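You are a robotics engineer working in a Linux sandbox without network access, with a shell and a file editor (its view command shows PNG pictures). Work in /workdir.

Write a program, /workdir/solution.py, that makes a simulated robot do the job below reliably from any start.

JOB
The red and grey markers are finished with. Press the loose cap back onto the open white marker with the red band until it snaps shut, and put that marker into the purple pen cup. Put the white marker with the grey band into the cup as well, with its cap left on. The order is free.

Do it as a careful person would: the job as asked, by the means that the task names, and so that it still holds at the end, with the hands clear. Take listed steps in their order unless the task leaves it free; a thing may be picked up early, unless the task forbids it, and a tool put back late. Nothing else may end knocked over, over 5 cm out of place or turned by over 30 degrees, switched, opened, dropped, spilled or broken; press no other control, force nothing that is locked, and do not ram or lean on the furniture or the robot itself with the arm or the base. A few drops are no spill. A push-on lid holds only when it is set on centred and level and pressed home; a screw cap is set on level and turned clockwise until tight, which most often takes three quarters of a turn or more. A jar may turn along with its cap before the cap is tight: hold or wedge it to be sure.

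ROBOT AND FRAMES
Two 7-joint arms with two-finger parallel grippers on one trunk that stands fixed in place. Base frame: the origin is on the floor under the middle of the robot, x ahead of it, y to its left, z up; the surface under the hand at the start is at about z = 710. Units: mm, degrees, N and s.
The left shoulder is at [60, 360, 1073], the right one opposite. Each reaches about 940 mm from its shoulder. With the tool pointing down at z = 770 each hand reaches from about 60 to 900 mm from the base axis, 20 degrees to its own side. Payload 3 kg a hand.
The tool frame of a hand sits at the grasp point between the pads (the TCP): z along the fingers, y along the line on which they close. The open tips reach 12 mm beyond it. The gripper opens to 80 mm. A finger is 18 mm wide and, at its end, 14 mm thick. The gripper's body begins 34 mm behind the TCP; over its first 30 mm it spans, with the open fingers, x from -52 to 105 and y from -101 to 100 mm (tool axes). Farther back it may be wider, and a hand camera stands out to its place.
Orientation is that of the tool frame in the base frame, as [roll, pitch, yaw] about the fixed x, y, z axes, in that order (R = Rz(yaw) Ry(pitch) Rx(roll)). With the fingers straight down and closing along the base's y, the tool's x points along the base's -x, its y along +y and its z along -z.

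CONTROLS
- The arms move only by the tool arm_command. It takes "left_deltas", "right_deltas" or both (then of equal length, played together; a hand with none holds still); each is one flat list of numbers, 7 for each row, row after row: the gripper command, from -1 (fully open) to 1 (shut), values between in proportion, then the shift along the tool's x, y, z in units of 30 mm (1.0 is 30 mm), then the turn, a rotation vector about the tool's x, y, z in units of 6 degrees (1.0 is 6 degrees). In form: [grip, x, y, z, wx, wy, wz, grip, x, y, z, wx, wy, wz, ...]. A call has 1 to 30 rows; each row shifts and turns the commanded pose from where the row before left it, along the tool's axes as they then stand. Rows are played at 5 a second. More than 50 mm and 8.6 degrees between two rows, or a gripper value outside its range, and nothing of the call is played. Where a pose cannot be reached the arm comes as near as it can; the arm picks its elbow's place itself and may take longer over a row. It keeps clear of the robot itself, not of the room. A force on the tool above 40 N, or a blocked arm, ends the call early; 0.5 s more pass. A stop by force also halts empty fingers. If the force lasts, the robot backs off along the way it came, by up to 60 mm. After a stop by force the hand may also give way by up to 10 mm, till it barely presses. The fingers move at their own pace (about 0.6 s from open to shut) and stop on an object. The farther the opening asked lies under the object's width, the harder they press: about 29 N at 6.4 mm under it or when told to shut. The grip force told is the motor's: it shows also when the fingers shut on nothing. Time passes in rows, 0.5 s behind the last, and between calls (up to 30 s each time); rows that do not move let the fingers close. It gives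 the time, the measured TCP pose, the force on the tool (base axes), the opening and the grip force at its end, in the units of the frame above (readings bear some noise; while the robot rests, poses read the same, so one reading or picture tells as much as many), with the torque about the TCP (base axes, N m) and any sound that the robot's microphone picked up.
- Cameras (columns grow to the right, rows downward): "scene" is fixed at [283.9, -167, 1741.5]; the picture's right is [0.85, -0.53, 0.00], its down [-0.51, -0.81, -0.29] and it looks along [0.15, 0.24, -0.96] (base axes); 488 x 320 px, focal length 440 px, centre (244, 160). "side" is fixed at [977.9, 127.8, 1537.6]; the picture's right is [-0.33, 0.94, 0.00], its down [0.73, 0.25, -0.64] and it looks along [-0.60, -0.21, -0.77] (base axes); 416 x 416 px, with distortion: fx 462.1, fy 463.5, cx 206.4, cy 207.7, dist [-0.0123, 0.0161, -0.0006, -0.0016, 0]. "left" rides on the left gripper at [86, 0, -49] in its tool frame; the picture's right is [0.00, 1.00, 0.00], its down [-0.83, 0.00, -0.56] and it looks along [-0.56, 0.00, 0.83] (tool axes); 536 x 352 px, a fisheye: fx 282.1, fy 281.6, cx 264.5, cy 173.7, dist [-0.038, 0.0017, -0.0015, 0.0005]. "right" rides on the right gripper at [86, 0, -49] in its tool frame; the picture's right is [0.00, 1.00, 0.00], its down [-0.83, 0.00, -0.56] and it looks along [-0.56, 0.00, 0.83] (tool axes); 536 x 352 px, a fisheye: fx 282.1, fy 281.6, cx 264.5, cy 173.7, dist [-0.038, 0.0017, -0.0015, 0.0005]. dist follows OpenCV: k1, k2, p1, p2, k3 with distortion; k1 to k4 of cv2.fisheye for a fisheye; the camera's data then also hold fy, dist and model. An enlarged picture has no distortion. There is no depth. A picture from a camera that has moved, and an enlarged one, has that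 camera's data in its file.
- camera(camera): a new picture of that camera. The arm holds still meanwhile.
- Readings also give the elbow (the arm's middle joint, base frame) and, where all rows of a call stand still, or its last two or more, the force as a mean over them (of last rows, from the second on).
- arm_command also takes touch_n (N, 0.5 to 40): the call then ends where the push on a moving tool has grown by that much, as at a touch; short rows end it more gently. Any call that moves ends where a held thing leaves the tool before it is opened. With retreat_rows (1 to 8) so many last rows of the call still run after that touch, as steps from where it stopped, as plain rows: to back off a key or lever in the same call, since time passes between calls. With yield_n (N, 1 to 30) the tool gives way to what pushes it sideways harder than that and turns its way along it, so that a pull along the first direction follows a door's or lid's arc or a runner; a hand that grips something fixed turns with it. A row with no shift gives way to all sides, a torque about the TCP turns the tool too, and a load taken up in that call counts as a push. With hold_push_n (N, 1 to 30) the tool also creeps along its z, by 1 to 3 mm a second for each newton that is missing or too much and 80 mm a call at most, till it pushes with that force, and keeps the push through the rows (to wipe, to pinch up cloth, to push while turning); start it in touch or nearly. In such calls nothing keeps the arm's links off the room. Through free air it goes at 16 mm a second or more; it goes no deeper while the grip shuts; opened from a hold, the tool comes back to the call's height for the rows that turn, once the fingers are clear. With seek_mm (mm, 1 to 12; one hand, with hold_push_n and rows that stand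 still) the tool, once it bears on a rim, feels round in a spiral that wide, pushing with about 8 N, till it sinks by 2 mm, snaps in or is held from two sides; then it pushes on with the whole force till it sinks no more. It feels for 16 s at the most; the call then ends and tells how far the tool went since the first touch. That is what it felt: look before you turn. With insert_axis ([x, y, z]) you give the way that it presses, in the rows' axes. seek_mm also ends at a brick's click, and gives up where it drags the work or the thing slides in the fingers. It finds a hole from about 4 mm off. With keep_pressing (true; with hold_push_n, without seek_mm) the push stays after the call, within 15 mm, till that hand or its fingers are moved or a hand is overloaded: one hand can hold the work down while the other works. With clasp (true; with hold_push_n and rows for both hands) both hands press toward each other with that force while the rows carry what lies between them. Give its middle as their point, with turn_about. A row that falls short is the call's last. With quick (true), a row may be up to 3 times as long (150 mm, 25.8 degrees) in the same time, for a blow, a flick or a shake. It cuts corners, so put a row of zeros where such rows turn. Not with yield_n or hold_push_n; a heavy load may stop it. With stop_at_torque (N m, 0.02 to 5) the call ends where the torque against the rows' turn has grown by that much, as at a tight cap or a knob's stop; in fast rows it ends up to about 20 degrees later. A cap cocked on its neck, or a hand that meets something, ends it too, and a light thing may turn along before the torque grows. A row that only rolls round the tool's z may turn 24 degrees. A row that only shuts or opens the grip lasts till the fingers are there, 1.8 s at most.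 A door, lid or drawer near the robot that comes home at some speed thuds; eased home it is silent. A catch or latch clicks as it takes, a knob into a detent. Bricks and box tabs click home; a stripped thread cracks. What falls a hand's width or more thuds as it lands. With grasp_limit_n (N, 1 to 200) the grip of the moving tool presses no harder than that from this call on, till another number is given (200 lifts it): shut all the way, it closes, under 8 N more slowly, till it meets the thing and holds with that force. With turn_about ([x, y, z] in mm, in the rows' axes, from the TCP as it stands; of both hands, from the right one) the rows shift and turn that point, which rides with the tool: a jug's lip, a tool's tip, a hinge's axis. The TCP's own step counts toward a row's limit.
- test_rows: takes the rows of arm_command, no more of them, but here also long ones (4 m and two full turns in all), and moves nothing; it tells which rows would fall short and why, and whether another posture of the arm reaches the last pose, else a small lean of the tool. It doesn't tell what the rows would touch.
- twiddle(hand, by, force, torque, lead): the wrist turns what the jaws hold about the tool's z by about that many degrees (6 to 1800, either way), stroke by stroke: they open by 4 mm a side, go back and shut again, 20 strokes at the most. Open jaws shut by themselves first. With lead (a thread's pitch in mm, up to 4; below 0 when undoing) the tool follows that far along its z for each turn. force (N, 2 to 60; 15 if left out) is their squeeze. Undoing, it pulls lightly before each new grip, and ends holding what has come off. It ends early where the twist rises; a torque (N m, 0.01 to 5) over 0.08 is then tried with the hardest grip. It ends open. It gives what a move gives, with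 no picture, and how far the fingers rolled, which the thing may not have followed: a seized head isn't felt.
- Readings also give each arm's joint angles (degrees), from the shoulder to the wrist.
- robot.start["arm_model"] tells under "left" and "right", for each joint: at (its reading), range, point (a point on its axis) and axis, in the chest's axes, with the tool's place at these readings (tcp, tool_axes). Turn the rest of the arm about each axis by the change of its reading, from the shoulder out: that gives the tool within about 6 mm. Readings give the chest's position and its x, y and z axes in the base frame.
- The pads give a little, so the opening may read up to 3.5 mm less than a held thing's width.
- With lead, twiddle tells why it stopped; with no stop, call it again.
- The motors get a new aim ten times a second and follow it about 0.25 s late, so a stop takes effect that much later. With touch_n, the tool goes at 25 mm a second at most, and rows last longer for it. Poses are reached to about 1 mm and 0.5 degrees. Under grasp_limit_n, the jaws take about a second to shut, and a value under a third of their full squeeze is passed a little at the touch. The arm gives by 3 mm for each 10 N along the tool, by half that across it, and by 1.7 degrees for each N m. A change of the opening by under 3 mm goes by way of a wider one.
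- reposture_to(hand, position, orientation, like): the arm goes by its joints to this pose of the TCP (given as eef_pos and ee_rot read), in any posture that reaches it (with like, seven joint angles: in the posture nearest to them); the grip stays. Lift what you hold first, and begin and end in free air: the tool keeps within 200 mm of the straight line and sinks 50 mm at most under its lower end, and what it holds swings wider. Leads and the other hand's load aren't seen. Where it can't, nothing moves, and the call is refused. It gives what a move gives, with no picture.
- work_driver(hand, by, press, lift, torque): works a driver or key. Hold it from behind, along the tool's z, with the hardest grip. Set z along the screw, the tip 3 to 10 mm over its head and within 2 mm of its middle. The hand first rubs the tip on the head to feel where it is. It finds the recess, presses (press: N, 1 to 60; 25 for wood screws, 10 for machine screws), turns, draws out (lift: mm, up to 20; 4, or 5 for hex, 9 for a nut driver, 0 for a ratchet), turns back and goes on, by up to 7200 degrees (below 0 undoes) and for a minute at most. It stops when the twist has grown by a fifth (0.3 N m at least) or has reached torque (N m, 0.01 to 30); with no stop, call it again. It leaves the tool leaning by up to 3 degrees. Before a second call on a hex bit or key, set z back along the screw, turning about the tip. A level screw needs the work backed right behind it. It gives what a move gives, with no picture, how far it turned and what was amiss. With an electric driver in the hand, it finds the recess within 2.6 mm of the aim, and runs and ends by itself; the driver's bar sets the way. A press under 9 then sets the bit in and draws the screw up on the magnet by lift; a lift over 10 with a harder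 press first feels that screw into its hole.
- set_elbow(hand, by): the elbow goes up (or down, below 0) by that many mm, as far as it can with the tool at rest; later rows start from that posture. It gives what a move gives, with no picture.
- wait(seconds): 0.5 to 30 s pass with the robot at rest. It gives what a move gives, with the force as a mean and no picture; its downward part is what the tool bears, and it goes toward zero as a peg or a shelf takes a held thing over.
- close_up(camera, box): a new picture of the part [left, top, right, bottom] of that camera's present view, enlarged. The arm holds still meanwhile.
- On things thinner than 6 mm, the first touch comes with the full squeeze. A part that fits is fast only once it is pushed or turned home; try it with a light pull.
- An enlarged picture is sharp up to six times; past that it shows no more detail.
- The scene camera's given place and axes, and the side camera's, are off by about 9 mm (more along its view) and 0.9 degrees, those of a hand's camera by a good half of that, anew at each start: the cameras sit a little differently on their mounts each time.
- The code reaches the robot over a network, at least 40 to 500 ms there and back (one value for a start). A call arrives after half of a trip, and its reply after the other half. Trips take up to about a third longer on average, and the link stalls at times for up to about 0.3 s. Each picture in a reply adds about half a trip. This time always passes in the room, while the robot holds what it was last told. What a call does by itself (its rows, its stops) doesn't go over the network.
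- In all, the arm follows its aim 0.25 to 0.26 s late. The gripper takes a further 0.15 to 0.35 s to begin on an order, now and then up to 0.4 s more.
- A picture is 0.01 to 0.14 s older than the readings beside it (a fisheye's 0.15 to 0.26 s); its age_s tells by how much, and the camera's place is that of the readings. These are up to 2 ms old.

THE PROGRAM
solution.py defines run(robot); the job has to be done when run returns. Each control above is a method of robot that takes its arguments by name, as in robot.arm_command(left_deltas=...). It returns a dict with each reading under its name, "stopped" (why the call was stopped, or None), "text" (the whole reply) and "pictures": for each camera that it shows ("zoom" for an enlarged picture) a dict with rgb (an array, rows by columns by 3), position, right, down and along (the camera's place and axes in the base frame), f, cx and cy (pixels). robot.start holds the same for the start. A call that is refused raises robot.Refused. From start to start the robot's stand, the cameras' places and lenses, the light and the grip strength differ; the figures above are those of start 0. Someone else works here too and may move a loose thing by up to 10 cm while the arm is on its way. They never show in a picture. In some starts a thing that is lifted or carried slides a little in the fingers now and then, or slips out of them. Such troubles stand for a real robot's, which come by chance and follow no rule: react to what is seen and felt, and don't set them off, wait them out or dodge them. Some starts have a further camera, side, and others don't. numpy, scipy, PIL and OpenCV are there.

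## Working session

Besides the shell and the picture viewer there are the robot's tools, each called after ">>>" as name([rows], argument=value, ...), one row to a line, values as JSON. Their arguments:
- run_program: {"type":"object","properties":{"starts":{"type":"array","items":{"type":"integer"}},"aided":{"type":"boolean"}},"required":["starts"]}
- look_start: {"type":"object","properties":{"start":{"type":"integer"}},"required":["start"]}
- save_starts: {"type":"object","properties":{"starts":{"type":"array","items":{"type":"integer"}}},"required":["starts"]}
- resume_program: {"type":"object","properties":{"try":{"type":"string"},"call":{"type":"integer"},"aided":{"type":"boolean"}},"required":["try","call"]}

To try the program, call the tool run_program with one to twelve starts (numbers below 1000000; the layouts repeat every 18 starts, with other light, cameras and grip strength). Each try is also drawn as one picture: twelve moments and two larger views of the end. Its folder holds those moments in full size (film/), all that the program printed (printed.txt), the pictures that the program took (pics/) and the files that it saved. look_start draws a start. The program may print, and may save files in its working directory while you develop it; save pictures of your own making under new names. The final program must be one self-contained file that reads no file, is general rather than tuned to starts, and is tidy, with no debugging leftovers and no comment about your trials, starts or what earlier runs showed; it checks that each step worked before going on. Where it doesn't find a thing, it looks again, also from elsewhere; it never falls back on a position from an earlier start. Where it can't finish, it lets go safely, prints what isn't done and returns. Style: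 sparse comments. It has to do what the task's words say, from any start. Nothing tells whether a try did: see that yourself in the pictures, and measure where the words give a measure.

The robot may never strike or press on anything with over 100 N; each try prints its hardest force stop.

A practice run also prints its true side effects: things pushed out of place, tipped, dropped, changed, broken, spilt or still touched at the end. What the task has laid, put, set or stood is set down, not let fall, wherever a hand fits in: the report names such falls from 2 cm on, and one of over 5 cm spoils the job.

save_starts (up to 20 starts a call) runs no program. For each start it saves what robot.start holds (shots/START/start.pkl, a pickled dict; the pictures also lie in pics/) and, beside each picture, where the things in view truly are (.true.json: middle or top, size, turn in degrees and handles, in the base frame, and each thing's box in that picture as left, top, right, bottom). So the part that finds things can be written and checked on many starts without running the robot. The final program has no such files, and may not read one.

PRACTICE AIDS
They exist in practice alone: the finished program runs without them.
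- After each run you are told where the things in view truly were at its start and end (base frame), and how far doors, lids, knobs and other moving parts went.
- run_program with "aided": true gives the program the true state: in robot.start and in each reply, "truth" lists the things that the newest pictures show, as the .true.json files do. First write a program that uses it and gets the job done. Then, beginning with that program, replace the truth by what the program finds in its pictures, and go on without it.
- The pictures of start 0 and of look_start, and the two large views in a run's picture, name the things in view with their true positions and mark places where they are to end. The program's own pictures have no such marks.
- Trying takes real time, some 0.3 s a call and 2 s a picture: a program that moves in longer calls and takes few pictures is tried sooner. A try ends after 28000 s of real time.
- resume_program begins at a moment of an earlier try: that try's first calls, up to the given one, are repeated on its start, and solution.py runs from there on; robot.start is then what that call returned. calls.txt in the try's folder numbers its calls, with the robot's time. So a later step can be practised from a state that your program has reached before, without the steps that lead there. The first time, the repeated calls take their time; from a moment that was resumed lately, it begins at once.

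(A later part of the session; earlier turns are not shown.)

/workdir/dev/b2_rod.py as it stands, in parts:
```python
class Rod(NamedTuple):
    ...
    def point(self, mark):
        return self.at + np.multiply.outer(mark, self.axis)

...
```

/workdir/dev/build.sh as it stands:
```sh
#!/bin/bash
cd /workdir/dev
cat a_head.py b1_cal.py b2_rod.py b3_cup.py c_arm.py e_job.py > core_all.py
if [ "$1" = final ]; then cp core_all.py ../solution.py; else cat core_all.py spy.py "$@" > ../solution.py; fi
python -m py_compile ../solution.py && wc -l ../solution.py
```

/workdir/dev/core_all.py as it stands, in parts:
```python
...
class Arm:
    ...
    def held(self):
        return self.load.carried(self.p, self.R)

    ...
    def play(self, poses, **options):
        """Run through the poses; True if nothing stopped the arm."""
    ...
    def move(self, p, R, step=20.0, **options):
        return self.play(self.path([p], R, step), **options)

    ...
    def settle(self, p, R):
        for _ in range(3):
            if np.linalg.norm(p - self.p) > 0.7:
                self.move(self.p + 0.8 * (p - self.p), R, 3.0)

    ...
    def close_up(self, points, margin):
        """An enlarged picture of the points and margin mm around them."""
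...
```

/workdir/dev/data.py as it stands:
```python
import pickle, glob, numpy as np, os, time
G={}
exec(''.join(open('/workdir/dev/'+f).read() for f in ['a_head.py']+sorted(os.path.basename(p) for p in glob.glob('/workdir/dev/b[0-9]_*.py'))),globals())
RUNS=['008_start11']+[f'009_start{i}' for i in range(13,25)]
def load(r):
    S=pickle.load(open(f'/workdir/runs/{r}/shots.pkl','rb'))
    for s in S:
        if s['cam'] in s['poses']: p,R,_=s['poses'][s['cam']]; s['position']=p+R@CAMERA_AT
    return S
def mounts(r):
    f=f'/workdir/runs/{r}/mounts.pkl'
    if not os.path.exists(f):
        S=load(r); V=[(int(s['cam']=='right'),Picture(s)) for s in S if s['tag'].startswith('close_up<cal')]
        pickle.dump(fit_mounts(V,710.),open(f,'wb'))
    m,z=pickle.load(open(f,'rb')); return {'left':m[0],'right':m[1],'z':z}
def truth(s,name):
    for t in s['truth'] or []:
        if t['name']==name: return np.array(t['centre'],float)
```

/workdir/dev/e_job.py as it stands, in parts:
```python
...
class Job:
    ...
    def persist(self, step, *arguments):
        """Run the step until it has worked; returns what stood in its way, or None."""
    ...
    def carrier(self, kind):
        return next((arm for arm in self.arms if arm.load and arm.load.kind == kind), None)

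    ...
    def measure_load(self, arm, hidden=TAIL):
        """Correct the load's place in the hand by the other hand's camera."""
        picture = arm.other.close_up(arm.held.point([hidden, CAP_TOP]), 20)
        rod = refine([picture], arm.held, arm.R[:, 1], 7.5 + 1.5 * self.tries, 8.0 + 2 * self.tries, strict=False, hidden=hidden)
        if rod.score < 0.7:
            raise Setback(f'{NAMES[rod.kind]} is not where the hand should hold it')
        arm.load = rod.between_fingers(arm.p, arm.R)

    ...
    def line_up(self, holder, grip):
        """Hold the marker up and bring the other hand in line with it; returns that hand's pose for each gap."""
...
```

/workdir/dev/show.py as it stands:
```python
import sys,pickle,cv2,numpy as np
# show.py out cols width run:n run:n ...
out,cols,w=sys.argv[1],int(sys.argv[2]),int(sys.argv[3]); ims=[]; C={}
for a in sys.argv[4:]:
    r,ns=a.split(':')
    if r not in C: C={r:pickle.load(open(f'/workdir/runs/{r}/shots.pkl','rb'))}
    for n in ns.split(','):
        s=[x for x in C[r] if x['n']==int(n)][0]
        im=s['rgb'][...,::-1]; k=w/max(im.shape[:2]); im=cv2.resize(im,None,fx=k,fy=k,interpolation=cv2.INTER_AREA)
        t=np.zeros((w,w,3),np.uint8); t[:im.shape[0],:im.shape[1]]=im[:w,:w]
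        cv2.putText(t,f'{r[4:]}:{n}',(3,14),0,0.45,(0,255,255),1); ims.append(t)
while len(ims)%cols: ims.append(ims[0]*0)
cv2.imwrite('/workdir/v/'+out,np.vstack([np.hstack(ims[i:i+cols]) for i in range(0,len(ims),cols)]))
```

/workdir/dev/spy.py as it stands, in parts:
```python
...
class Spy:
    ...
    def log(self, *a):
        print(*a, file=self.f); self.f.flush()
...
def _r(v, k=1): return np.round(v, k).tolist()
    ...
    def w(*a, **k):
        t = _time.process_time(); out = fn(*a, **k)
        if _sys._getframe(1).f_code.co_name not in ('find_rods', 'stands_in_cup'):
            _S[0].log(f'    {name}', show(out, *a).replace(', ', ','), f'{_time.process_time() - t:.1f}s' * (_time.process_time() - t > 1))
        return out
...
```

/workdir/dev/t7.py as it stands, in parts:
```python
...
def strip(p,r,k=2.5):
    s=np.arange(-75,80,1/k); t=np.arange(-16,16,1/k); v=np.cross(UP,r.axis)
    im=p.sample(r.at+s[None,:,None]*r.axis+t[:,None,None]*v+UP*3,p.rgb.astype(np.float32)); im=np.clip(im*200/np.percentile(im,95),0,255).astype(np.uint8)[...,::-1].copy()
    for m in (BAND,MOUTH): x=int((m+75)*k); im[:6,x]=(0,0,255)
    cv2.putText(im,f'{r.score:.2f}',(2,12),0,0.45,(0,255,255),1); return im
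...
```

>>> run_program(starts=[13,16,17,21,23,24], aided=true)

```text
start 13: the program ran to its end; ended at 395 s after 198 calls; force stops 0; side effects: none; picture: runs/013_start13/film.png
truly, at the start (base frame, mm): red marker middle [681.0, -131.0, 716.0], turned -127.0 degrees; pen cup middle [432.0, 111.0, 759.0], turned -90.0 degrees; grey marker middle [330.0, -34.0, 716.0], turned -92.0 degrees; lilac marker cap middle [465.0, 131.0, 820.0], turned -154.0 degrees; mint green marker cap middle [451.0, 123.0, 823.0], turned -139.0 degrees; pine green marker cap middle [463.0, 90.0, 826.0], turned 106.0 degrees; salmon marker cap middle [451.0, 80.0, 829.0], turned 79.0 degrees; yellow marker cap middle [438.0, 72.0, 825.0], turned 84.0 degrees; light blue marker cap middle [397.0, 117.0, 831.0], turned 27.0 degrees; turquoise marker cap middle [423.0, 74.0, 825.0], turned 101.0 degrees; pine green marker middle [456.0, 109.0, 775.0], turned 106.0 degrees; orchid pink marker cap middle [403.0, 87.0, 819.0], turned 62.0 degrees; salmon marker middle [455.0, 94.0, 777.0], turned 79.0 degrees; lilac marker middle [443.0, 118.0, 772.0], turned -154.0 degrees; yellow marker middle [442.0, 93.0, 775.0], turned 84.0 degrees; mint green marker middle [435.0, 107.0, 774.0], turned -139.0 degrees
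truly, at the end (base frame, mm): red marker middle [445.0, 136.0, 778.0], turned -100.0 degrees; pen cup middle [430.0, 110.0, 759.0], turned -88.0 degrees; grey marker middle [426.0, 134.0, 777.0], turned -70.0 degrees; grey marker cap middle [417.0, 146.0, 829.0], turned -70.0 degrees; red marker cap middle [449.0, 139.0, 832.0], turned -100.0 degrees; striped drawing middle [402.0, -227.0, 711.0]; lilac marker cap middle [463.0, 132.0, 820.0], turned -151.0 degrees; mint green marker cap middle [449.0, 123.0, 823.0], turned -136.0 degrees; light blue marker cap middle [395.0, 112.0, 831.0], turned 48.0 degrees

start 16: the program ran to its end; ended at 536 s after 247 calls; force stops 0; side effects: none; picture: runs/013_start16/film.png
truly, at the start (base frame, mm): red marker middle [681.0, -181.0, 716.0], turned -127.0 degrees; pen cup middle [432.0, 61.0, 759.0], turned -90.0 degrees; grey marker middle [330.0, -84.0, 716.0], turned -92.0 degrees; lilac marker cap middle [465.0, 81.0, 820.0], turned -154.0 degrees; mint green marker cap middle [451.0, 73.0, 823.0], turned -139.0 degrees; pine green marker cap middle [463.0, 41.0, 826.0], turned 106.0 degrees; salmon marker cap middle [451.0, 30.0, 829.0], turned 79.0 degrees; light blue marker cap middle [396.0, 67.0, 831.0], turned 27.0 degrees; yellow marker cap middle [438.0, 22.0, 825.0], turned 84.0 degrees; turquoise marker cap middle [423.0, 24.0, 825.0], turned 101.0 degrees; orchid pink marker cap middle [403.0, 37.0, 819.0], turned 62.0 degrees; pine green marker middle [456.0, 59.0, 775.0], turned 106.0 degrees; salmon marker middle [455.0, 44.0, 777.0], turned 79.0 degrees; lilac marker middle [443.0, 68.0, 772.0], turned -154.0 degrees; light blue marker middle [407.0, 73.0, 777.0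], turned 27.0 degrees; yellow marker middle [442.0, 43.0, 775.0], turned 84.0 degrees
truly, at the end (base frame, mm): red marker middle [408.0, 73.0, 777.0], turned -173.0 degrees; pen cup middle [433.0, 58.0, 759.0], turned -91.0 degrees; grey marker middle [432.0, 84.0, 778.0], turned -105.0 degrees; striped drawing middle [402.0, -276.0, 711.0]
truly, parts that move: table drawer slides from 0 (shut) to 300 (open) mm: 0 at the start, 0 to 0 on the way, 0 at the end

start 17: the program ran to its end; ended at 375 s after 180 calls; force stops 0; side effects: none; picture: runs/013_start17/film.png
truly, at the start (base frame, mm): red marker middle [681.0, -181.0, 716.0], turned -127.0 degrees; pen cup middle [432.0, 61.0, 759.0], turned -90.0 degrees; grey marker middle [330.0, -84.0, 716.0], turned -92.0 degrees; lilac marker cap middle [465.0, 81.0, 820.0], turned -154.0 degrees; mint green marker cap middle [451.0, 73.0, 823.0], turned -139.0 degrees; pine green marker cap middle [463.0, 40.0, 826.0], turned 106.0 degrees; salmon marker cap middle [451.0, 30.0, 829.0], turned 79.0 degrees; light blue marker cap middle [396.0, 67.0, 831.0], turned 27.0 degrees; yellow marker cap middle [438.0, 22.0, 825.0], turned 84.0 degrees; turquoise marker cap middle [423.0, 24.0, 825.0], turned 101.0 degrees; orchid pink marker cap middle [403.0, 37.0, 819.0], turned 62.0 degrees; pine green marker middle [456.0, 59.0, 775.0], turned 106.0 degrees; lilac marker middle [443.0, 68.0, 772.0], turned -154.0 degrees; salmon marker middle [455.0, 44.0, 777.0], turned 79.0 degrees; mint green marker middle [435.0, 57.0, 774.0], turned -139.0 degrees; light blue marker middle [407.0, 73.0, 777.0], turned 27.0 degrees
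truly, at the end (base frame, mm): red marker middle [443.0, 89.0, 778.0], turned -109.0 degrees; pen cup middle [432.0, 61.0, 759.0], turned -90.0 degrees; grey marker middle [430.0, 85.0, 777.0], turned -76.0 degrees; striped drawing middle [402.0, -277.0, 711.0]
truly, parts that move: table drawer slides from 0 (shut) to 300 (open) mm: 0 at the start, 0 to 0 on the way, 0 at the end

start 21: the program ran to its end; ended at 497 s after 228 calls; force stops 0; side effects: none; picture: runs/013_start21/film.png
truly, at the start (base frame, mm): red marker middle [681.0, -81.0, 716.0], turned -127.0 degrees; pen cup middle [432.0, 161.0, 759.0], turned -90.0 degrees; grey marker middle [330.0, 16.0, 716.0], turned -92.0 degrees; lilac marker cap middle [465.0, 181.0, 820.0], turned -154.0 degrees; mint green marker cap middle [451.0, 173.0, 823.0], turned -139.0 degrees; pine green marker cap middle [463.0, 140.0, 826.0], turned 106.0 degrees; salmon marker cap middle [451.0, 130.0, 829.0], turned 79.0 degrees; yellow marker cap middle [438.0, 122.0, 825.0], turned 84.0 degrees; light blue marker cap middle [397.0, 167.0, 831.0], turned 27.0 degrees; turquoise marker cap middle [423.0, 124.0, 825.0], turned 101.0 degrees; orchid pink marker cap middle [403.0, 137.0, 819.0], turned 62.0 degrees; rose pink marker cap middle [503.0, -11.0, 716.0], turned 101.0 degrees; emerald green marker cap middle [517.0, -3.0, 716.0], turned 103.0 degrees; striped drawing middle [402.0, -177.0, 711.0]; mauve marker cap middle [463.0, -5.0, 716.0], turned 148.0 degrees; cornflower blue marker cap middle [474.0, 2.0, 716.0], turned 31.0 degrees
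truly, at the end (base frame, mm): red marker middle [442.0, 186.0, 778.0], turned -104.0 degrees; pen cup middle [432.0, 161.0, 759.0], turned -90.0 degrees; grey marker middle [417.0, 183.0, 778.0], turned -65.0 degrees; red marker cap middle [444.0, 196.0, 831.0], turned -103.0 degrees; grey marker cap middle [417.0, 183.0, 832.0], turned -65.0 degrees; lilac marker cap middle [465.0, 181.0, 820.0], turned -157.0 degrees; mint green marker cap middle [451.0, 173.0, 823.0], turned -139.0 degrees; light blue marker cap middle [397.0, 155.0, 831.0], turned 54.0 degrees; pine green marker cap middle [462.0, 140.0, 826.0], turned 106.0 degrees; lilac marker middle [443.0, 167.0, 773.0], turned -157.0 degrees; salmon marker cap middle [451.0, 130.0, 829.0], turned 79.0 degrees; pine green marker middle [458.0, 158.0, 775.0], turned 106.0 degrees; light blue marker middle [403.0, 165.0, 777.0], turned 54.0 degrees; orchid pink marker cap middle [402.0, 137.0, 821.0], turned 59.0 degrees; orchid pink marker middle [416.0, 158.0, 773.0], turned 59.0 degrees; mint green marker middle [435.0, 156.0, 774.0], turned -139.0 degrees

start 23: the program ran to its end; ended at 584 s after 286 calls; force stops 0; side effects: none; picture: runs/013_start23/film.png
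truly, at the start (base frame, mm): red marker middle [681.0, -181.0, 716.0], turned -127.0 degrees; pen cup middle [432.0, 61.0, 759.0], turned -90.0 degrees; grey marker middle [330.0, -84.0, 716.0], turned -92.0 degrees; lilac marker cap middle [465.0, 81.0, 820.0], turned -154.0 degrees; pine green marker cap middle [463.0, 41.0, 826.0], turned 106.0 degrees; mint green marker cap middle [451.0, 73.0, 823.0], turned -139.0 degrees; salmon marker cap middle [451.0, 30.0, 829.0], turned 79.0 degrees; yellow marker cap middle [438.0, 22.0, 825.0], turned 84.0 degrees; turquoise marker cap middle [423.0, 24.0, 825.0], turned 101.0 degrees; light blue marker cap middle [396.0, 67.0, 831.0], turned 27.0 degrees; pine green marker middle [456.0, 59.0, 775.0], turned 106.0 degrees; orchid pink marker cap middle [403.0, 37.0, 819.0], turned 62.0 degrees; salmon marker middle [455.0, 44.0, 777.0], turned 79.0 degrees; lilac marker middle [443.0, 68.0, 772.0], turned -154.0 degrees; yellow marker middle [442.0, 43.0, 775.0], turned 84.0 degrees; mint green marker middle [435.0, 57.0, 774.0], turned -139.0 degrees
truly, at the end (base frame, mm): red marker middle [445.0, 80.0, 778.0], turned 10.0 degrees; pen cup middle [433.0, 59.0, 759.0], turned -90.0 degrees; grey marker middle [420.0, 83.0, 778.0], turned -66.0 degrees; striped drawing middle [402.0, -277.0, 711.0]

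start 24: the program ran to its end; ended at 356 s after 180 calls; force stops 0; side effects: none; picture: runs/013_start24/film.png
truly, at the start (base frame, mm): red marker middle [681.0, -81.0, 716.0], turned -127.0 degrees; pen cup middle [432.0, 161.0, 759.0], turned -90.0 degrees; grey marker middle [330.0, 16.0, 716.0], turned -92.0 degrees; lilac marker cap middle [465.0, 181.0, 820.0], turned -154.0 degrees; mint green marker cap middle [451.0, 173.0, 823.0], turned -139.0 degrees; pine green marker cap middle [463.0, 140.0, 826.0], turned 106.0 degrees; salmon marker cap middle [451.0, 130.0, 829.0], turned 79.0 degrees; yellow marker cap middle [438.0, 122.0, 825.0], turned 84.0 degrees; light blue marker cap middle [397.0, 167.0, 831.0], turned 27.0 degrees; turquoise marker cap middle [423.0, 124.0, 825.0], turned 101.0 degrees; pine green marker middle [456.0, 159.0, 775.0], turned 106.0 degrees; orchid pink marker cap middle [403.0, 137.0, 819.0], turned 62.0 degrees; salmon marker middle [455.0, 144.0, 777.0], turned 79.0 degrees; lilac marker middle [443.0, 168.0, 772.0], turned -154.0 degrees; yellow marker middle [442.0, 143.0, 775.0], turned 84.0 degrees; mint green marker middle [435.0, 157.0, 774.0], turned -139.0 degrees
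truly, at the end (base frame, mm): red marker middle [446.0, 184.0, 778.0], turned -107.0 degrees; pen cup middle [433.0, 160.0, 759.0], turned -90.0 degrees; grey marker middle [417.0, 183.0, 778.0], turned -60.0 degrees; red marker cap middle [449.0, 193.0, 831.0], turned -107.0 degrees; grey marker cap middle [416.0, 185.0, 832.0], turned -60.0 degrees; lilac marker cap middle [466.0, 180.0, 820.0], turned -153.0 degrees; mint green marker cap middle [453.0, 171.0, 823.0], turned -140.0 degrees; light blue marker cap middle [399.0, 149.0, 830.0], turned 29.0 degrees; pine green marker cap middle [463.0, 139.0, 827.0], turned 104.0 degrees; lilac marker middle [444.0, 167.0, 772.0], turned -154.0 degrees; salmon marker cap middle [451.0, 129.0, 829.0], turned 79.0 degrees; pine green marker middle [459.0, 157.0, 776.0], turned 104.0 degrees; light blue marker middle [404.0, 161.0, 777.0], turned 29.0 degrees; orchid pink marker cap middle [404.0, 135.0, 819.0], turned 59.0 degrees; orchid pink marker middle [418.0, 159.0, 772.0], turned 59.0 degrees; mint green marker middle [436.0, 156.0, 774.0], turned -140.0 degrees
truly, parts that move: table drawer slides from 0 (shut) to 300 (open) mm: 0 at the start, 0 to 0 on the way, 0 at the end
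```

```bash
cd /workdir/dev; cat > ev.py <<'E'
import sys,re,glob
# events: setbacks with the lines before, channels, in-cup scores, odd stops
for d in [x for a in sys.argv[1:] for x in sorted(glob.glob('/workdir/runs/'+a+'*'))]:
    L=[re.sub(r' F\[.*?\] j\[.*?\]','',l.rstrip()) for l in open(d+'/log.txt')]
    print('==',d.split('/')[-1],open(d+'/printed.txt').read().strip()[:300])
    out=[]
    for i,l in enumerate(L):
        if 'SETBACK' in l: print('  ',L[i-1].strip()[:130],'=>',l.strip()[8:])
        elif 'best_channel' in l: out.append(l.split(None,1)[1])
        elif 'stands_in' in l: out.append(' '.join(l.split()[1:3]+[w for w in l.split() if w.startswith('err')]))
        elif 'NONE' in l or 'Trace' in l or (re.search('stopped|reach|thud',l) and not re.search('snap|move<insert|left the tool',l) and 'SETBACK' not in L[min(i+1,len(L)-1)]): print('   !',l[:170])
    print('  ',' '.join(out))
E
python ev.py 013
```

```text
== 013_start13 
   refine open 0.07 [688.0,-135.0,716.0] [0.91,0.4,0.0] err[-39.2,-70.4,0.1] moved[6.6,-4.1,0.0] 6.6d => the open red marker is no longer where it was
   ! 96 182s move<cap_marker l [621,-144,853] w11.7 stopped in row 7 (left hand): the force on the tool changed by as much as was asked; the commanded pose now lies on the row
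   98 186s move<cap_marker l [620,-123,872] w11.7 => the cap did not snap on
   [6.0,18.0] [9.9,27.3] red 0.70 err[4.0,0.6,-1.9] [6.0,9.0] [-9.9,27.3] grey 0.65 err[0.5,-3.3,-4.6]
== 013_start16 
   refine open 0.03 [684.0,-173.0,716.0] [0.96,0.28,0.0] err[-12.7,-44.1,-0.2] moved[3.0,8.0,0.0] 1.0d => the open red marker is no longer where it was
   71 154s travel<make_way<look_at<locate r [696,-219,780] w0.0 stopped in row 7 (right hand): the held thing left the tool; the comm => the open red marker slipped out
   95 196s travel<make_way<pick<fetch r [691,-287,778] w0.0 stopped in row 6 (right hand): the held thing left the tool; the commande => the open red marker slipped out
   132 268s travel<line_up<cap_marker r [632,-223,805] w0.0 stopped in row 19 (right hand): the held thing left the tool; the command => the open red marker slipped out
   [-6.0,24.0] [-14.5,25.1] red 0.81 err[2.5,-1.6,-2.0] [0.0,24.0] [7.5,28.0] grey 0.74 err[0.6,-0.6,-1.0]
== 013_start17 
   [9.0,21.0] [9.9,27.3] red 0.68 err[-4.6,1.2,-1.5] [6.0,9.0] [-7.5,28.0] grey 0.61 err[-7.9,-31.3,-8.7]
== 013_start21 
   74 162s move<pick<fetch<cap_marker l [617,32,782] w0.3 => the loose cap slipped out
   92 191s travel<line_up<cap_marker r [667,-218,805] w0.1 stopped in row 7 (right hand): the held thing left the tool; the commanded => the open red marker slipped out
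   ! 118 243s move<cap_marker l [620,-143,855] w11.7 stopped in row 7 (left hand): the force on the tool changed by as much as was asked; the commanded pose now lies on the ro
   120 248s move<cap_marker l [620,-125,873] w11.7 => the cap did not snap on
   ! 129 268s move<cap_marker l [620,-145,855] w11.7 stopped in row 6 (left hand): the force on the tool changed by as much as was asked; the commanded pose now lies on the ro
   131 272s move<cap_marker l [621,-126,872] w11.7 => the cap did not snap on
   [6.0,15.0] [9.9,27.3] red 0.70 err[-2.0,3.6,-1.6] [-12.0,21.0] [-12.3,26.3] grey 0.76 err[-1.3,-2.1,-1.1]
== 013_start23 
   63 130s travel<make_way<pick<fetch r [682,-288,781] w0.0 stopped in row 6 (right hand): the held thing left the tool; the commande => the open red marker slipped out
   101 196s travel<line_up<cap_marker r [633,-228,804] w0.2 stopped in row 18 (right hand): the held thing left the tool; the command => the open red marker slipped out
   ! 130 251s move<cap_marker l [620,-146,856] w11.5 stopped in row 8 (left hand): the force on the tool changed by as much as was asked; the commanded pose now lies on the ro
   132 255s move<cap_marker l [620,-125,876] w11.5 => the cap did not snap on
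   ! 142 276s move<cap_marker l [621,-147,852] w11.5 stopped in row 8 (left hand): the force on the tool changed by as much as was asked; the commanded pose now lies on the ro
   144 281s move<cap_marker l [622,-128,872] w11.5 => the cap did not snap on
   ! 154 301s move<cap_marker l [620,-148,854] w11.5 stopped in row 8 (left hand): the force on the tool changed by as much as was asked; the commanded pose now lies on the ro
   156 306s move<cap_marker l [620,-129,872] w11.5 => the cap did not snap on
   160 315s travel<line_up<cap_marker r [620,-205,802] w0.0 => the open red marker slipped out
   ! 185 364s move<cap_marker l [621,-139,854] w11.5 stopped in row 6 (left hand): the force on the tool changed by as much as was asked; the commanded pose now lies on the ro
   187 369s move<cap_marker l [621,-120,871] w11.5 => the cap did not snap on
   [9.0,21.0] [9.9,27.3] red 0.79 err[2.2,-2.0,-1.2] [-9.0,21.0] [-12.3,26.3] grey 0.65 err[-3.5,-3.1,-1.1]
== 013_start24 
   refine open -0.04 [685.0,-86.0,716.0] [0.94,0.35,0.0] err[-77.4,7.2,-0.2] moved[5.3,-3.8,0.0] 3.2d => the open red marker is no longer where it was
   [6.0,15.0] [9.9,27.3] red 0.67 err[3.7,1.2,-1.8] [-12.0,21.0] [-14.5,25.1] grey 0.69 err[-1.9,-1.2,-1.2]
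```

```bash
cd /workdir/dev; cat > t13.py <<'E'
from data import *
import sys
for r in sys.argv[1:]:
    S=load(r); print(r)
    for s in S:
        if 'measure_load' in s['tag'] or 'locate' in s['tag'] and s['tag'].startswith('picture'):
            out=[]
            for t in s['truth'] or []:
                if t['name'].startswith(('red','grey')):
                    for a,(p,R,w) in s['poses'].items():
                        q=R.T@(t['centre']-p)
                        if 7<w<16 and abs(q[1])<8 and np.linalg.norm(q)<90: out.append(f"{a[0]} {t['name']} {q.round(1).tolist()} tilt {t['tilt']}")
            if out: print(' ',s['n'],s['tag'][:32],*out)
E
python t13.py 013_start13 013_start21 013_start23 013_start16 013_start17; sed -n '/^120 /,/^135 /p' ../runs/013_start23/log.txt | cut -c1-190
```

```text
013_start13
  71 picture<locate<fetch<cap_marker r red marker [-1.2, 0.4, 6.8] tilt 90
  92 close_up<measure_load<line_up<ca r red marker [-0.8, -0.4, 6.7] tilt 45 l red marker cap [-1.7, -0.0, 6.5] tilt 45
  105 close_up<measure_load<line_up<ca r red marker [-1.3, 0.6, 6.2] tilt 43 l red marker cap [-1.0, -0.2, 6.9] tilt 45
  112 close_up<measure_load<let_go<cap l red marker [-1.2, -0.1, 61.1] tilt 45 l red marker cap [-1.5, -0.1, 7.3] tilt 45
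  161 close_up<measure_load<line_up<ha l grey marker [1.2, 0.4, 7.6] tilt 45 l grey marker cap [-53.3, -0.3, 7.1] tilt 45
  169 close_up<measure_load<let_go<han r grey marker [1.2, 0.2, 60.8] tilt 45 r grey marker cap [0.9, 0.6, 6.4] tilt 45
013_start21
  59 picture<locate<fetch<cap_marker r red marker [-2.5, -0.1, 7.1] tilt 90
  78 picture<locate<fetch<cap_marker r red marker [-2.6, -0.1, 7.1] tilt 90
  96 picture<locate<fetch<cap_marker l red marker cap [-3.6, 0.3, 7.2] tilt 0
  114 close_up<measure_load<line_up<ca r red marker [-2.3, -0.5, 8.2] tilt 45 l red marker cap [-3.3, -0.1, 9.0] tilt 45
  127 close_up<measure_load<line_up<ca r red marker [-2.3, -0.2, 8.2] tilt 43 l red marker cap [-2.4, -0.1, 9.8] tilt 45
  138 close_up<measure_load<line_up<ca r red marker [-2.1, 0.5, 7.4] tilt 43 l red marker cap [-2.1, -0.6, 9.6] tilt 45
  146 close_up<measure_load<let_go<cap l red marker [-1.3, 0.1, 63.4] tilt 45 l red marker cap [-2.1, 0.5, 9.6] tilt 45
  194 close_up<measure_load<line_up<ha l grey marker [0.8, 0.0, 10.8] tilt 45 l grey marker cap [-53.7, 0.1, 10.0] tilt 45
  200 close_up<measure_load<let_go<han r grey marker [0.0, -0.6, 60.2] tilt 45 r grey marker cap [-0.2, -0.1, 5.7] tilt 45
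013_start23
  59 picture<locate<fetch<cap_marker r red marker [0.8, 0.0, 7.9] tilt 90
  86 picture<locate<fetch<cap_marker r red marker [-2.9, -0.2, 8.6] tilt 90
  105 picture<locate<fetch<cap_marker l red marker cap [-2.6, -0.4, 7.2] tilt 0
  125 close_up<measure_load<line_up<ca r red marker [-1.2, -0.3, 6.9] tilt 44 l red marker cap [-2.2, 0.1, 7.3] tilt 45
  139 close_up<measure_load<line_up<ca r red marker [-1.8, -1.0, 7.4] tilt 43 l red marker cap [-2.6, 0.5, 7.4] tilt 45
  151 close_up<measure_load<line_up<ca r red marker [-1.6, -0.2, 6.9] tilt 44 l red marker cap [-2.7, -0.3, 8.6] tilt 45
  164 picture<locate<fetch<cap_marker l red marker cap [-2.8, -0.2, 9.5] tilt 45
  182 close_up<measure_load<line_up<ca r red marker [0.0, -0.5, 9.8] tilt 45 l red marker cap [-2.7, -0.2, 9.6] tilt 45
  194 close_up<measure_load<line_up<ca r red marker [-0.4, -0.5, 9.4] tilt 43 l red marker cap [-2.3, -0.3, 9.5] tilt 45
  201 close_up<measure_load<let_go<cap l red marker [-1.1, 1.1, 64.4] tilt 45 l red marker cap [-2.4, -0.4, 9.3] tilt 45
  251 close_up<measure_load<line_up<ha l grey marker [-0.7, -0.5, 7.1] tilt 45 l grey marker cap [-55.1, -0.5, 7.7] tilt 45
  256 close_up<measure_load<let_go<han r grey marker [0.1, 0.1, 60.2] tilt 45 r grey marker cap [0.3, -0.1, 5.7] tilt 45
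013_start16
  91 picture<locate<fetch<cap_marker r red marker [-0.9, 0.3, 7.9] tilt 90
  117 picture<locate<fetch<cap_marker r red marker [1.2, 0.2, 6.9] tilt 90
  136 picture<locate<fetch<cap_marker l red marker cap [-3.5, 0.4, 6.8] tilt 0
  155 close_up<measure_load<line_up<ca r red marker [1.4, 0.2, 8.0] tilt 44 l red marker cap [-1.8, 0.2, 9.1] tilt 45
  163 close_up<measure_load<let_go<cap l red marker [-0.5, 1.2, 63.0] tilt 46 l red marker cap [-2.2, 0.2, 9.2] tilt 46
  214 close_up<measure_load<line_up<ha l grey marker [-0.9, 0.5, 7.3] tilt 45 l grey marker cap [-55.4, -0.4, 6.7] tilt 45
  219 close_up<measure_load<let_go<han r grey marker [0.6, -0.3, 60.0] tilt 44 r grey marker cap [0.7, 0.2, 5.6] tilt 45
013_start17
  65 picture<locate<fetch<cap_marker r red marker [1.1, -0.3, 7.6] tilt 90
  84 close_up<measure_load<line_up<ca r red marker [1.3, -0.1, 8.5] tilt 45 l red marker cap [-2.0, -0.2, 10.8] tilt 45
  94 close_up<measure_load<let_go<cap l red marker [-1.8, 0.2, 66.0] tilt 47 l red marker cap [-2.0, -0.6, 11.6] tilt 47
  143 close_up<measure_load<line_up<ha l grey marker [-0.1, -0.2, 6.3] tilt 45 l grey marker cap [-54.5, 0.6, 7.0] tilt 45
  151 close_up<measure_load<let_go<han r grey marker [0.6, -0.7, 61.2] tilt 44 r grey marker cap [-0.1, 0.1, 6.7] tilt 44
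120 228s grip<pick<fetch<cap_marker r [647,-298,724] w11.6 F[-0.1,0.2,0.0] j[-22,47,25,112,-39,29,21]
121 230s move<pick<fetch<cap_marker r [646,-299,775] w11.5 F[0.2,-0.4,-0.2] j[-24,41,29,115,-35,34,18]
122 236s travel<line_up<cap_marker r [620,-204,806] w11.6 F[1.3,0.5,-0.4] j[-61,75,64,120,-37,31,-73]
123 240s travel<line_up<cap_marker l [620,-99,903] w11.5 F[0.1,-0.6,0.1] j[-10,51,52,105,9,18,14]
124 242s move<line_up<cap_marker l [619,-125,874] w11.5 F[-0.8,0.8,0.6] j[-4,55,49,100,8,17,15]
125 242s close_up<measure_load<line_up<cap_marker l [619,-125,874] w11.5
    refine open 1.81 [620.0,-200.0,804.0] [-0.0,0.73,0.69] err[-0.3,-1.1,2.2] moved[-0.0,-0.7,3.8] 1.8d 
126 244s move<cap_marker l [620,-135,867] w11.5 F[0.6,0.2,-0.4] j[-4,58,50,99,8,15,12]
127 246s move<settle<cap_marker l [621,-133,867] w11.5 F[-0.8,-0.4,0.1] j[-4,58,50,99,8,16,13]
128 247s move<settle<cap_marker l [619,-133,866] w11.5 F[0.2,0.1,-0.5] j[-4,58,50,99,9,15,13]
129 248s move<settle<cap_marker l [619,-134,868] w11.5 F[0.5,-0.5,-0.3] j[-4,58,50,99,8,16,13]
130 251s move<cap_marker l [620,-146,856] w11.5 F[-1.0,1.0,1.0] j[-2,60,49,96,8,16,13] stopped in row 8 (left hand): the force on the tool changed by as much as was asked; the commanded pose
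131 252s move<cap_marker l [620,-144,858] w11.5 F[-1.4,-0.6,0.2] j[-2,59,49,97,8,16,13]
132 255s move<cap_marker l [620,-125,876] w11.5 F[-0.2,0.3,0.3] j[-6,56,51,100,9,16,13]
  SETBACK the cap did not snap on
133 258s move<back_off<disengage l [620,-82,916] w11.5 F[0.3,0.1,-0.3] j[-15,50,55,107,11,19,11]
134 260s move<back_off<disengage r [619,-249,847] w11.6 F[-1.3,0.1,0.1] j[-69,72,69,122,-34,37,-75]
135 263s travel<make_way<line_up<cap_marker l [620,21,917] w11.5 F[-0.3,-0.5,-0.5] j[-32,47,62,118,12,22,4]
```

```bash
cd /workdir/dev; cat > x1.py <<'E'

def dev(robot):
    job = Job(robot)
    job.persist(job.calibrate); job.persist(job.fetch, 'open'); job.persist(job.fetch, 'cap')
    holder = job.carrier('open'); taker = holder.other
    pose = job.line_up(holder, taker.load)
    robot.log('LOADS', _r(holder.load.at), _r(holder.load.axis, 3), _r(taker.load.middle), _r(taker.load.axis, 3))
    def at(gap, a, b):
        p, R = pose(gap); return p + R @ [a, b, 0], R
    def off():
        p, R = pose(0); return _r(R.T @ (taker.p - p))
    taker.move(*pose(28), 4.0); taker.settle(*pose(28))
    holder.close_up(holder.held.point(66), 10); taker.close_up(holder.held.point([30, 90]), 5)
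    for a, b in [(0, 0), (2, 0), (3.5, 0), (5, 0), (-2, 0), (-3.5, 0), (-5, 0), (0, 2), (0, 3.5), (0, 5), (0, -2), (0, -3.5), (0, -5)]:
        taker.move(*at(28, a, b), 4.0); taker.settle(*at(28, a, b)); o = off()
        ok = taker.move(*at(12, a, b), 2.0, touch_n=2.5)
        robot.log('TOL', a, b, o, ok, off(), job.state[taker.name + '_force'])
        taker.move(*at(28, a, b), 4.0)
    job.measure_load(holder, 10.0)
    a, b = 4.5, 3
    taker.move(*at(28, a, b), 4.0); taker.settle(*at(28, a, b))
    holder.close_up(holder.held.point(66), 10); taker.close_up(holder.held.point([30, 90]), 5)
    ok = taker.move(*at(12, a, b), 2.0, touch_n=2.5); robot.log('TOL', a, b, ok, off())
    taker.play([(taker.p, taker.R)] * 5, hold_push_n=9, seek_mm=6, insert_axis=[0, 0, 1]); robot.log('SEEK', off(), job.heard)
    holder.close_up(holder.held.point(50), 20); taker.close_up(holder.held.point([-20, 70]), 5)
E
./build.sh x1.py
```

```text
1096 ../solution.py
```

>>> run_program(starts=[18,14], aided=true)

```text
start 18: the program ran to its end; ended at 272 s after 143 calls; force stops 0; side effects: marker red is still touched; marker red/cap is still touched; picture: runs/014_start18/film.png
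truly, at the start (base frame, mm): red marker middle [681.0, -81.0, 716.0], turned -127.0 degrees; pen cup middle [432.0, 161.0, 759.0], turned -90.0 degrees; grey marker middle [330.0, 16.0, 716.0], turned -92.0 degrees; mint green marker cap middle [451.0, 173.0, 823.0], turned -139.0 degrees; lilac marker cap middle [465.0, 181.0, 820.0], turned -154.0 degrees; light blue marker cap middle [396.0, 167.0, 831.0], turned 27.0 degrees; pine green marker cap middle [463.0, 141.0, 826.0], turned 106.0 degrees; salmon marker cap middle [451.0, 130.0, 829.0], turned 79.0 degrees; yellow marker cap middle [438.0, 122.0, 825.0], turned 84.0 degrees; turquoise marker cap middle [423.0, 124.0, 825.0], turned 101.0 degrees; orchid pink marker cap middle [403.0, 137.0, 819.0], turned 62.0 degrees; light blue marker middle [407.0, 173.0, 777.0], turned 27.0 degrees; pine green marker middle [456.0, 159.0, 775.0], turned 106.0 degrees; lilac marker middle [443.0, 168.0, 772.0], turned -154.0 degrees; salmon marker middle [455.0, 144.0, 777.0], turned 79.0 degrees; mint green marker middle [435.0, 157.0, 774.0], turned -139.0 degrees
truly, at the end (base frame, mm): red marker middle [622.0, -210.0, 794.0], turned -90.0 degrees; pen cup middle [432.0, 161.0, 759.0], turned -90.0 degrees; grey marker middle [330.0, 16.0, 716.0], turned -92.0 degrees; red marker cap middle [620.0, -159.0, 842.0], turned -90.0 degrees; emerald green marker cap middle [517.0, -3.0, 716.0], turned 103.0 degrees; rose pink marker cap middle [503.0, -11.0, 716.0], turned 101.0 degrees; striped drawing middle [402.0, -176.0, 711.0]; peach marker cap middle [486.0, 8.0, 716.0], turned 103.0 degrees; cornflower blue marker cap middle [474.0, 3.0, 716.0], turned 31.0 degrees; mauve marker cap middle [463.0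, -4.0, 716.0], turned 148.0 degrees; rose pink marker middle [492.0, 43.0, 716.0], turned 103.0 degrees; emerald green marker middle [505.0, 51.0, 716.0], turned 101.0 degrees; table drawer middle [427.0, -195.0, 590.0], slid to 0.0 (shut 0.0, open 300.0); peach marker middle [475.0, 61.0, 716.0], turned 101.0 degrees; cornflower blue marker middle [462.0, 56.0, 716.0], turned 23.0 degrees; mauve marker middle [450.0, 49.0, 716.0], turned 166.0 degrees
truly, parts that move: table drawer slides from 0 (shut) to 300 (open) mm: 0 at the start, 0 to 0 on the way, 0 at the end

start 14: the program ran to its end; ended at 250 s after 129 calls; force stops 0; side effects: marker red is still touched; marker red/cap is still touched; picture: runs/014_start14/film.png
truly, at the start (base frame, mm): red marker middle [681.0, -181.0, 716.0], turned -127.0 degrees; pen cup middle [432.0, 61.0, 759.0], turned -90.0 degrees; grey marker middle [330.0, -84.0, 716.0], turned -92.0 degrees; lilac marker cap middle [465.0, 81.0, 820.0], turned -154.0 degrees; mint green marker cap middle [451.0, 73.0, 823.0], turned -139.0 degrees; pine green marker cap middle [463.0, 41.0, 826.0], turned 106.0 degrees; salmon marker cap middle [451.0, 30.0, 829.0], turned 79.0 degrees; yellow marker cap middle [438.0, 22.0, 825.0], turned 84.0 degrees; light blue marker cap middle [396.0, 67.0, 831.0], turned 27.0 degrees; striped drawing middle [402.0, -276.0, 711.0]; turquoise marker cap middle [423.0, 24.0, 825.0], turned 101.0 degrees; pine green marker middle [456.0, 59.0, 775.0], turned 106.0 degrees; salmon marker middle [455.0, 44.0, 777.0], turned 79.0 degrees; lilac marker middle [443.0, 68.0, 772.0], turned -154.0 degrees; orchid pink marker cap middle [403.0, 37.0, 819.0], turned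 62.0 degrees; yellow marker middle [442.0, 43.0, 775.0], turned 84.0 degrees
truly, at the end (base frame, mm): red marker middle [621.0, -211.0, 794.0], turned -89.0 degrees; pen cup middle [432.0, 61.0, 759.0], turned -90.0 degrees; grey marker middle [330.0, -84.0, 716.0], turned -92.0 degrees; red marker cap middle [611.0, -166.0, 834.0], turned -91.0 degrees; emerald green marker cap middle [517.0, -103.0, 716.0], turned 103.0 degrees; rose pink marker cap middle [503.0, -111.0, 716.0], turned 101.0 degrees; peach marker cap middle [486.0, -92.0, 716.0], turned 103.0 degrees; cornflower blue marker cap middle [474.0, -97.0, 716.0], turned 31.0 degrees; mauve marker cap middle [463.0, -104.0, 716.0], turned 148.0 degrees; emerald green marker middle [505.0, -49.0, 716.0], turned 101.0 degrees; rose pink marker middle [492.0, -57.0, 716.0], turned 103.0 degrees; peach marker middle [475.0, -39.0, 716.0], turned 101.0 degrees; cornflower blue marker middle [462.0, -44.0, 716.0], turned 23.0 degrees; mauve marker middle [450.0, -51.0, 716.0], turned 166.0 degrees; striped drawing middle [402.0, -276.0, 711.0]; salmon marker cap middle [451.0, 30.0, 829.0], turned 79.0 degrees
```

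```bash
cd /workdir/runs; for d in 014_*; do grep -E "TOL|SEEK|LOADS|refine (cap|open)|close_up<dev|SETB" $d/log.txt | cut -c1-150 | tail -27; grep -B1 SEEK $d/log.txt | cut -c1-500; done; cd ../dev; python t13.py 014_start18 014_start14
```

```text
    refine open 1.54 [682.0,-181.0,716.0] [0.95,0.3,0.0] err[0.5,-0.0,0.0] moved[0.3,0.3,0.0] 0.5d 
    refine cap 1.48 [619.0,-70.0,725.0] [0.0,0.0,1.0] err[-1.2,0.9,-0.2] moved[-1.7,-0.6,0.0] 0.0d 
    refine cap 1.38 [620.0,-70.0,725.0] [0.0,0.0,1.0] err[-0.1,0.7,-0.2] moved[1.1,-0.2,0.0] 0.0d 
    refine open 1.76 [619.0,-200.0,800.0] [-0.0,0.71,0.71] err[0.0,0.9,1.5] moved[-0.0,0.3,0.5] 0.0d 
LOADS [-0.4, -0.0, 7.5] [-1.0, -0.0, 0.005] [-0.0, 0.0, 7.2] [-0.002, 0.0, -1.0]
70 146s close_up<dev r [619,-206,805] w12.1
71 146s close_up<dev l [619,-136,864] w11.7
TOL 0 0 [-0.1, -0.3, -28.1] True [-0.5, -0.5, -11.2] [-0.2, 0.1, 0.1]
TOL 2 0 [2.2, 0.6, -27.9] True [2.0, 0.2, -13.2] [0.0, 0.8, 2.8]
TOL 3.5 0 [3.4, 0.3, -28.4] False [2.2, -0.0, -13.3] [0.2, 0.9, 0.4]
TOL 5 0 [5.0, -0.2, -27.8] False [5.1, 0.3, -21.4] [0.0, 0.8, 1.3]
TOL -2 0 [-2.1, 0.5, -27.7] True [-1.1, -0.9, -12.4] [0.5, 0.3, -0.5]
TOL -3.5 0 [-3.0, 0.3, -28.3] False [-3.0, 0.2, -13.3] [-0.5, 0.4, 0.4]
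TOL -5 0 [-5.1, 0.5, -27.8] False [-4.7, -0.0, -21.7] [-0.8, 1.3, 1.4]
TOL 0 2 [-0.8, 1.7, -27.5] True [0.3, 1.5, -12.3] [-0.5, 0.2, 0.1]
TOL 0 3.5 [-0.2, 3.7, -27.7] False [0.1, 3.9, -21.7] [-0.8, -0.3, 1.5]
TOL 0 5 [-0.2, 5.6, -28.3] False [0.0, 5.3, -21.6] [-0.6, 1.2, 0.7]
TOL 0 -2 [0.2, -2.4, -28.3] False [-1.0, -2.1, -13.3] [-0.7, 0.5, 0.1]
TOL 0 -3.5 [0.1, -2.9, -27.8] False [0.2, -3.6, -21.8] [0.0, 0.6, 0.1]
TOL 0 -5 [0.0, -5.0, -27.9] False [0.0, -5.1, -21.4] [0.3, 1.3, 1.1]
    refine open 1.80 [620.0,-208.0,798.0] [-0.0,0.73,0.68] err[-0.2,-0.6,2.0] moved[-0.0,-1.5,0.9] 2.0d 
124 238s close_up<dev r [620,-212,802] w12.1
125 238s close_up<dev l [615,-139,858] w11.7
TOL 4.5 3 False [5.1, 4.4, -13.9]
SEEK [9.8, 3.3, -3.7] 
128 249s close_up<dev r [621,-216,800] w12.1
129 249s close_up<dev l [612,-161,838] w11.7
127 249s dev l [612,-161,838] w11.7 F[0.0,0.2,1.6] j[2,61,47,96,14,12,8] the left tool went since the first touch: [-4.6, -9.1, -7.2] stopped in row 5 (left hand): it sank and bears again, or is held from two sides; the commanded pose is now the measured one
SEEK [9.8, 3.3, -3.7] 
    refine open 1.57 [633.0,-150.0,716.0] [0.92,0.4,0.0] err[-0.9,-0.3,-0.4] moved[-0.3,-0.1,0.0] 0.5d 
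    refine cap 1.49 [618.0,30.0,724.0] [0.0,0.0,1.0] err[-1.6,1.0,-0.6] moved[-0.4,-0.4,0.0] 0.0d 
    refine cap 1.39 [619.0,30.0,724.0] [0.0,0.0,1.0] err[-0.9,0.9,-0.6] moved[0.8,-0.2,0.0] 0.0d 
    refine open 1.81 [620.0,-200.0,801.0] [0.0,0.71,0.71] err[0.0,0.1,0.6] moved[0.0,0.9,1.2] 0.0d 
LOADS [-1.5, -0.0, 8.1] [-1.0, 0.0, 0.0] [-0.1, 0.0, 8.3] [0.003, 0.0, -1.0]
77 160s close_up<dev r [620,-207,805] w11.4
78 160s close_up<dev l [620,-135,866] w11.6
TOL 0 0 [0.1, -0.6, -28.2] True [0.2, 0.6, -12.0] [1.1, 0.5, 0.4]
TOL 2 0 [2.0, -0.5, -28.7] True [1.6, 0.3, -11.9] [0.2, -0.4, 0.4]
TOL 3.5 0 [3.2, 0.4, -28.2] True [2.2, 0.3, -11.5] [-0.1, 0.2, 0.3]
TOL 5 0 [5.2, -0.5, -28.1] False [3.9, -0.2, -13.9] [2.2, 0.2, 0.1]
TOL -2 0 [-2.2, -0.5, -27.1] False [-3.2, 0.5, -21.9] [0.6, 0.8, 0.0]
TOL -3.5 0 [-3.2, -0.1, -28.2] False [-3.9, -0.5, -22.0] [0.5, 0.3, 0.5]
TOL -5 0 [-4.7, -0.1, -27.8] False [-4.4, -0.6, -22.4] [0.3, 0.5, 0.9]
TOL 0 2 [0.4, 2.2, -28.0] False [0.2, 2.2, -14.0] [0.1, -0.3, 0.8]
TOL 0 3.5 [-0.1, 3.3, -27.9] False [-0.2, 2.2, -17.1] [-0.3, -0.5, 1.2]
TOL 0 5 [0.5, 5.5, -27.8] False [-0.1, 5.4, -21.9] [-0.1, 1.8, 0.9]
TOL 0 -2 [-0.2, -2.1, -28.1] False [-0.6, -1.4, -13.9] [0.4, 1.0, 0.7]
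TOL 0 -3.5 [-0.1, -4.0, -27.7] False [-0.2, -2.2, -14.0] [-0.1, 1.0, 0.4]
TOL 0 -5 [0.2, -4.9, -28.6] False [1.1, -4.8, -21.7] [-0.1, 1.5, 1.2]
    refine open 1.84 [621.0,-206.0,796.0] [0.0,0.71,0.71] err[-0.2,0.3,-1.0] moved[-0.0,-0.4,-0.7] 0.0d 
138 266s close_up<dev r [621,-212,801] w11.4
139 266s close_up<dev l [617,-139,858] w11.6
TOL 4.5 3 False [3.7, 2.5, -22.8]
SEEK [2.9, 1.1, -14.3] 
142 272s close_up<dev r [622,-216,799] w11.4
143 272s close_up<dev l [619,-154,847] w11.6
141 272s dev l [619,-154,847] w11.6 F[0.0,1.3,1.4] j[14,52,32,92,41,21,-6] the left tool went since the first touch: [1.6, -8.0, -5.3] stopped in row 5 (left hand): it sank and bears again, or is held from two sides; the commanded pose is now the measured one
SEEK [2.9, 1.1, -14.3] 
014_start18
  57 picture<locate<fetch<dev r red marker [-0.9, -0.2, 8.2] tilt 90
  74 close_up<measure_load<line_up<de r red marker [-1.0, 0.0, 8.5] tilt 45 l red marker cap [-0.8, 0.3, 7.5] tilt 45
  135 close_up<measure_load<dev r red marker [-1.2, -0.2, 7.4] tilt 45 l red marker cap [-1.3, 0.3, 7.0] tilt 46 r red marker cap [-85.4, -1.0, 3.7] tilt 46
014_start14
  47 picture<locate<fetch<dev r red marker [0.2, 0.2, 7.2] tilt 90
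  68 close_up<measure_load<line_up<de r red marker [1.3, 0.0, 7.8] tilt 45 l red marker cap [0.5, -0.1, 6.3] tilt 45
  122 close_up<measure_load<dev r red marker [0.9, -0.2, 7.6] tilt 45 l red marker cap [-0.1, -0.5, 6.4] tilt 45 r red marker cap [-84.0, 0.6, 2.6] tilt 45
```

```bash
cd /workdir/dev; python show.py a.png 4 400 014_start18:77,78,138,139 014_start14:70,71,124,125 014_start18:142,143 014_start14:128,129
```

```text
(no output)
```

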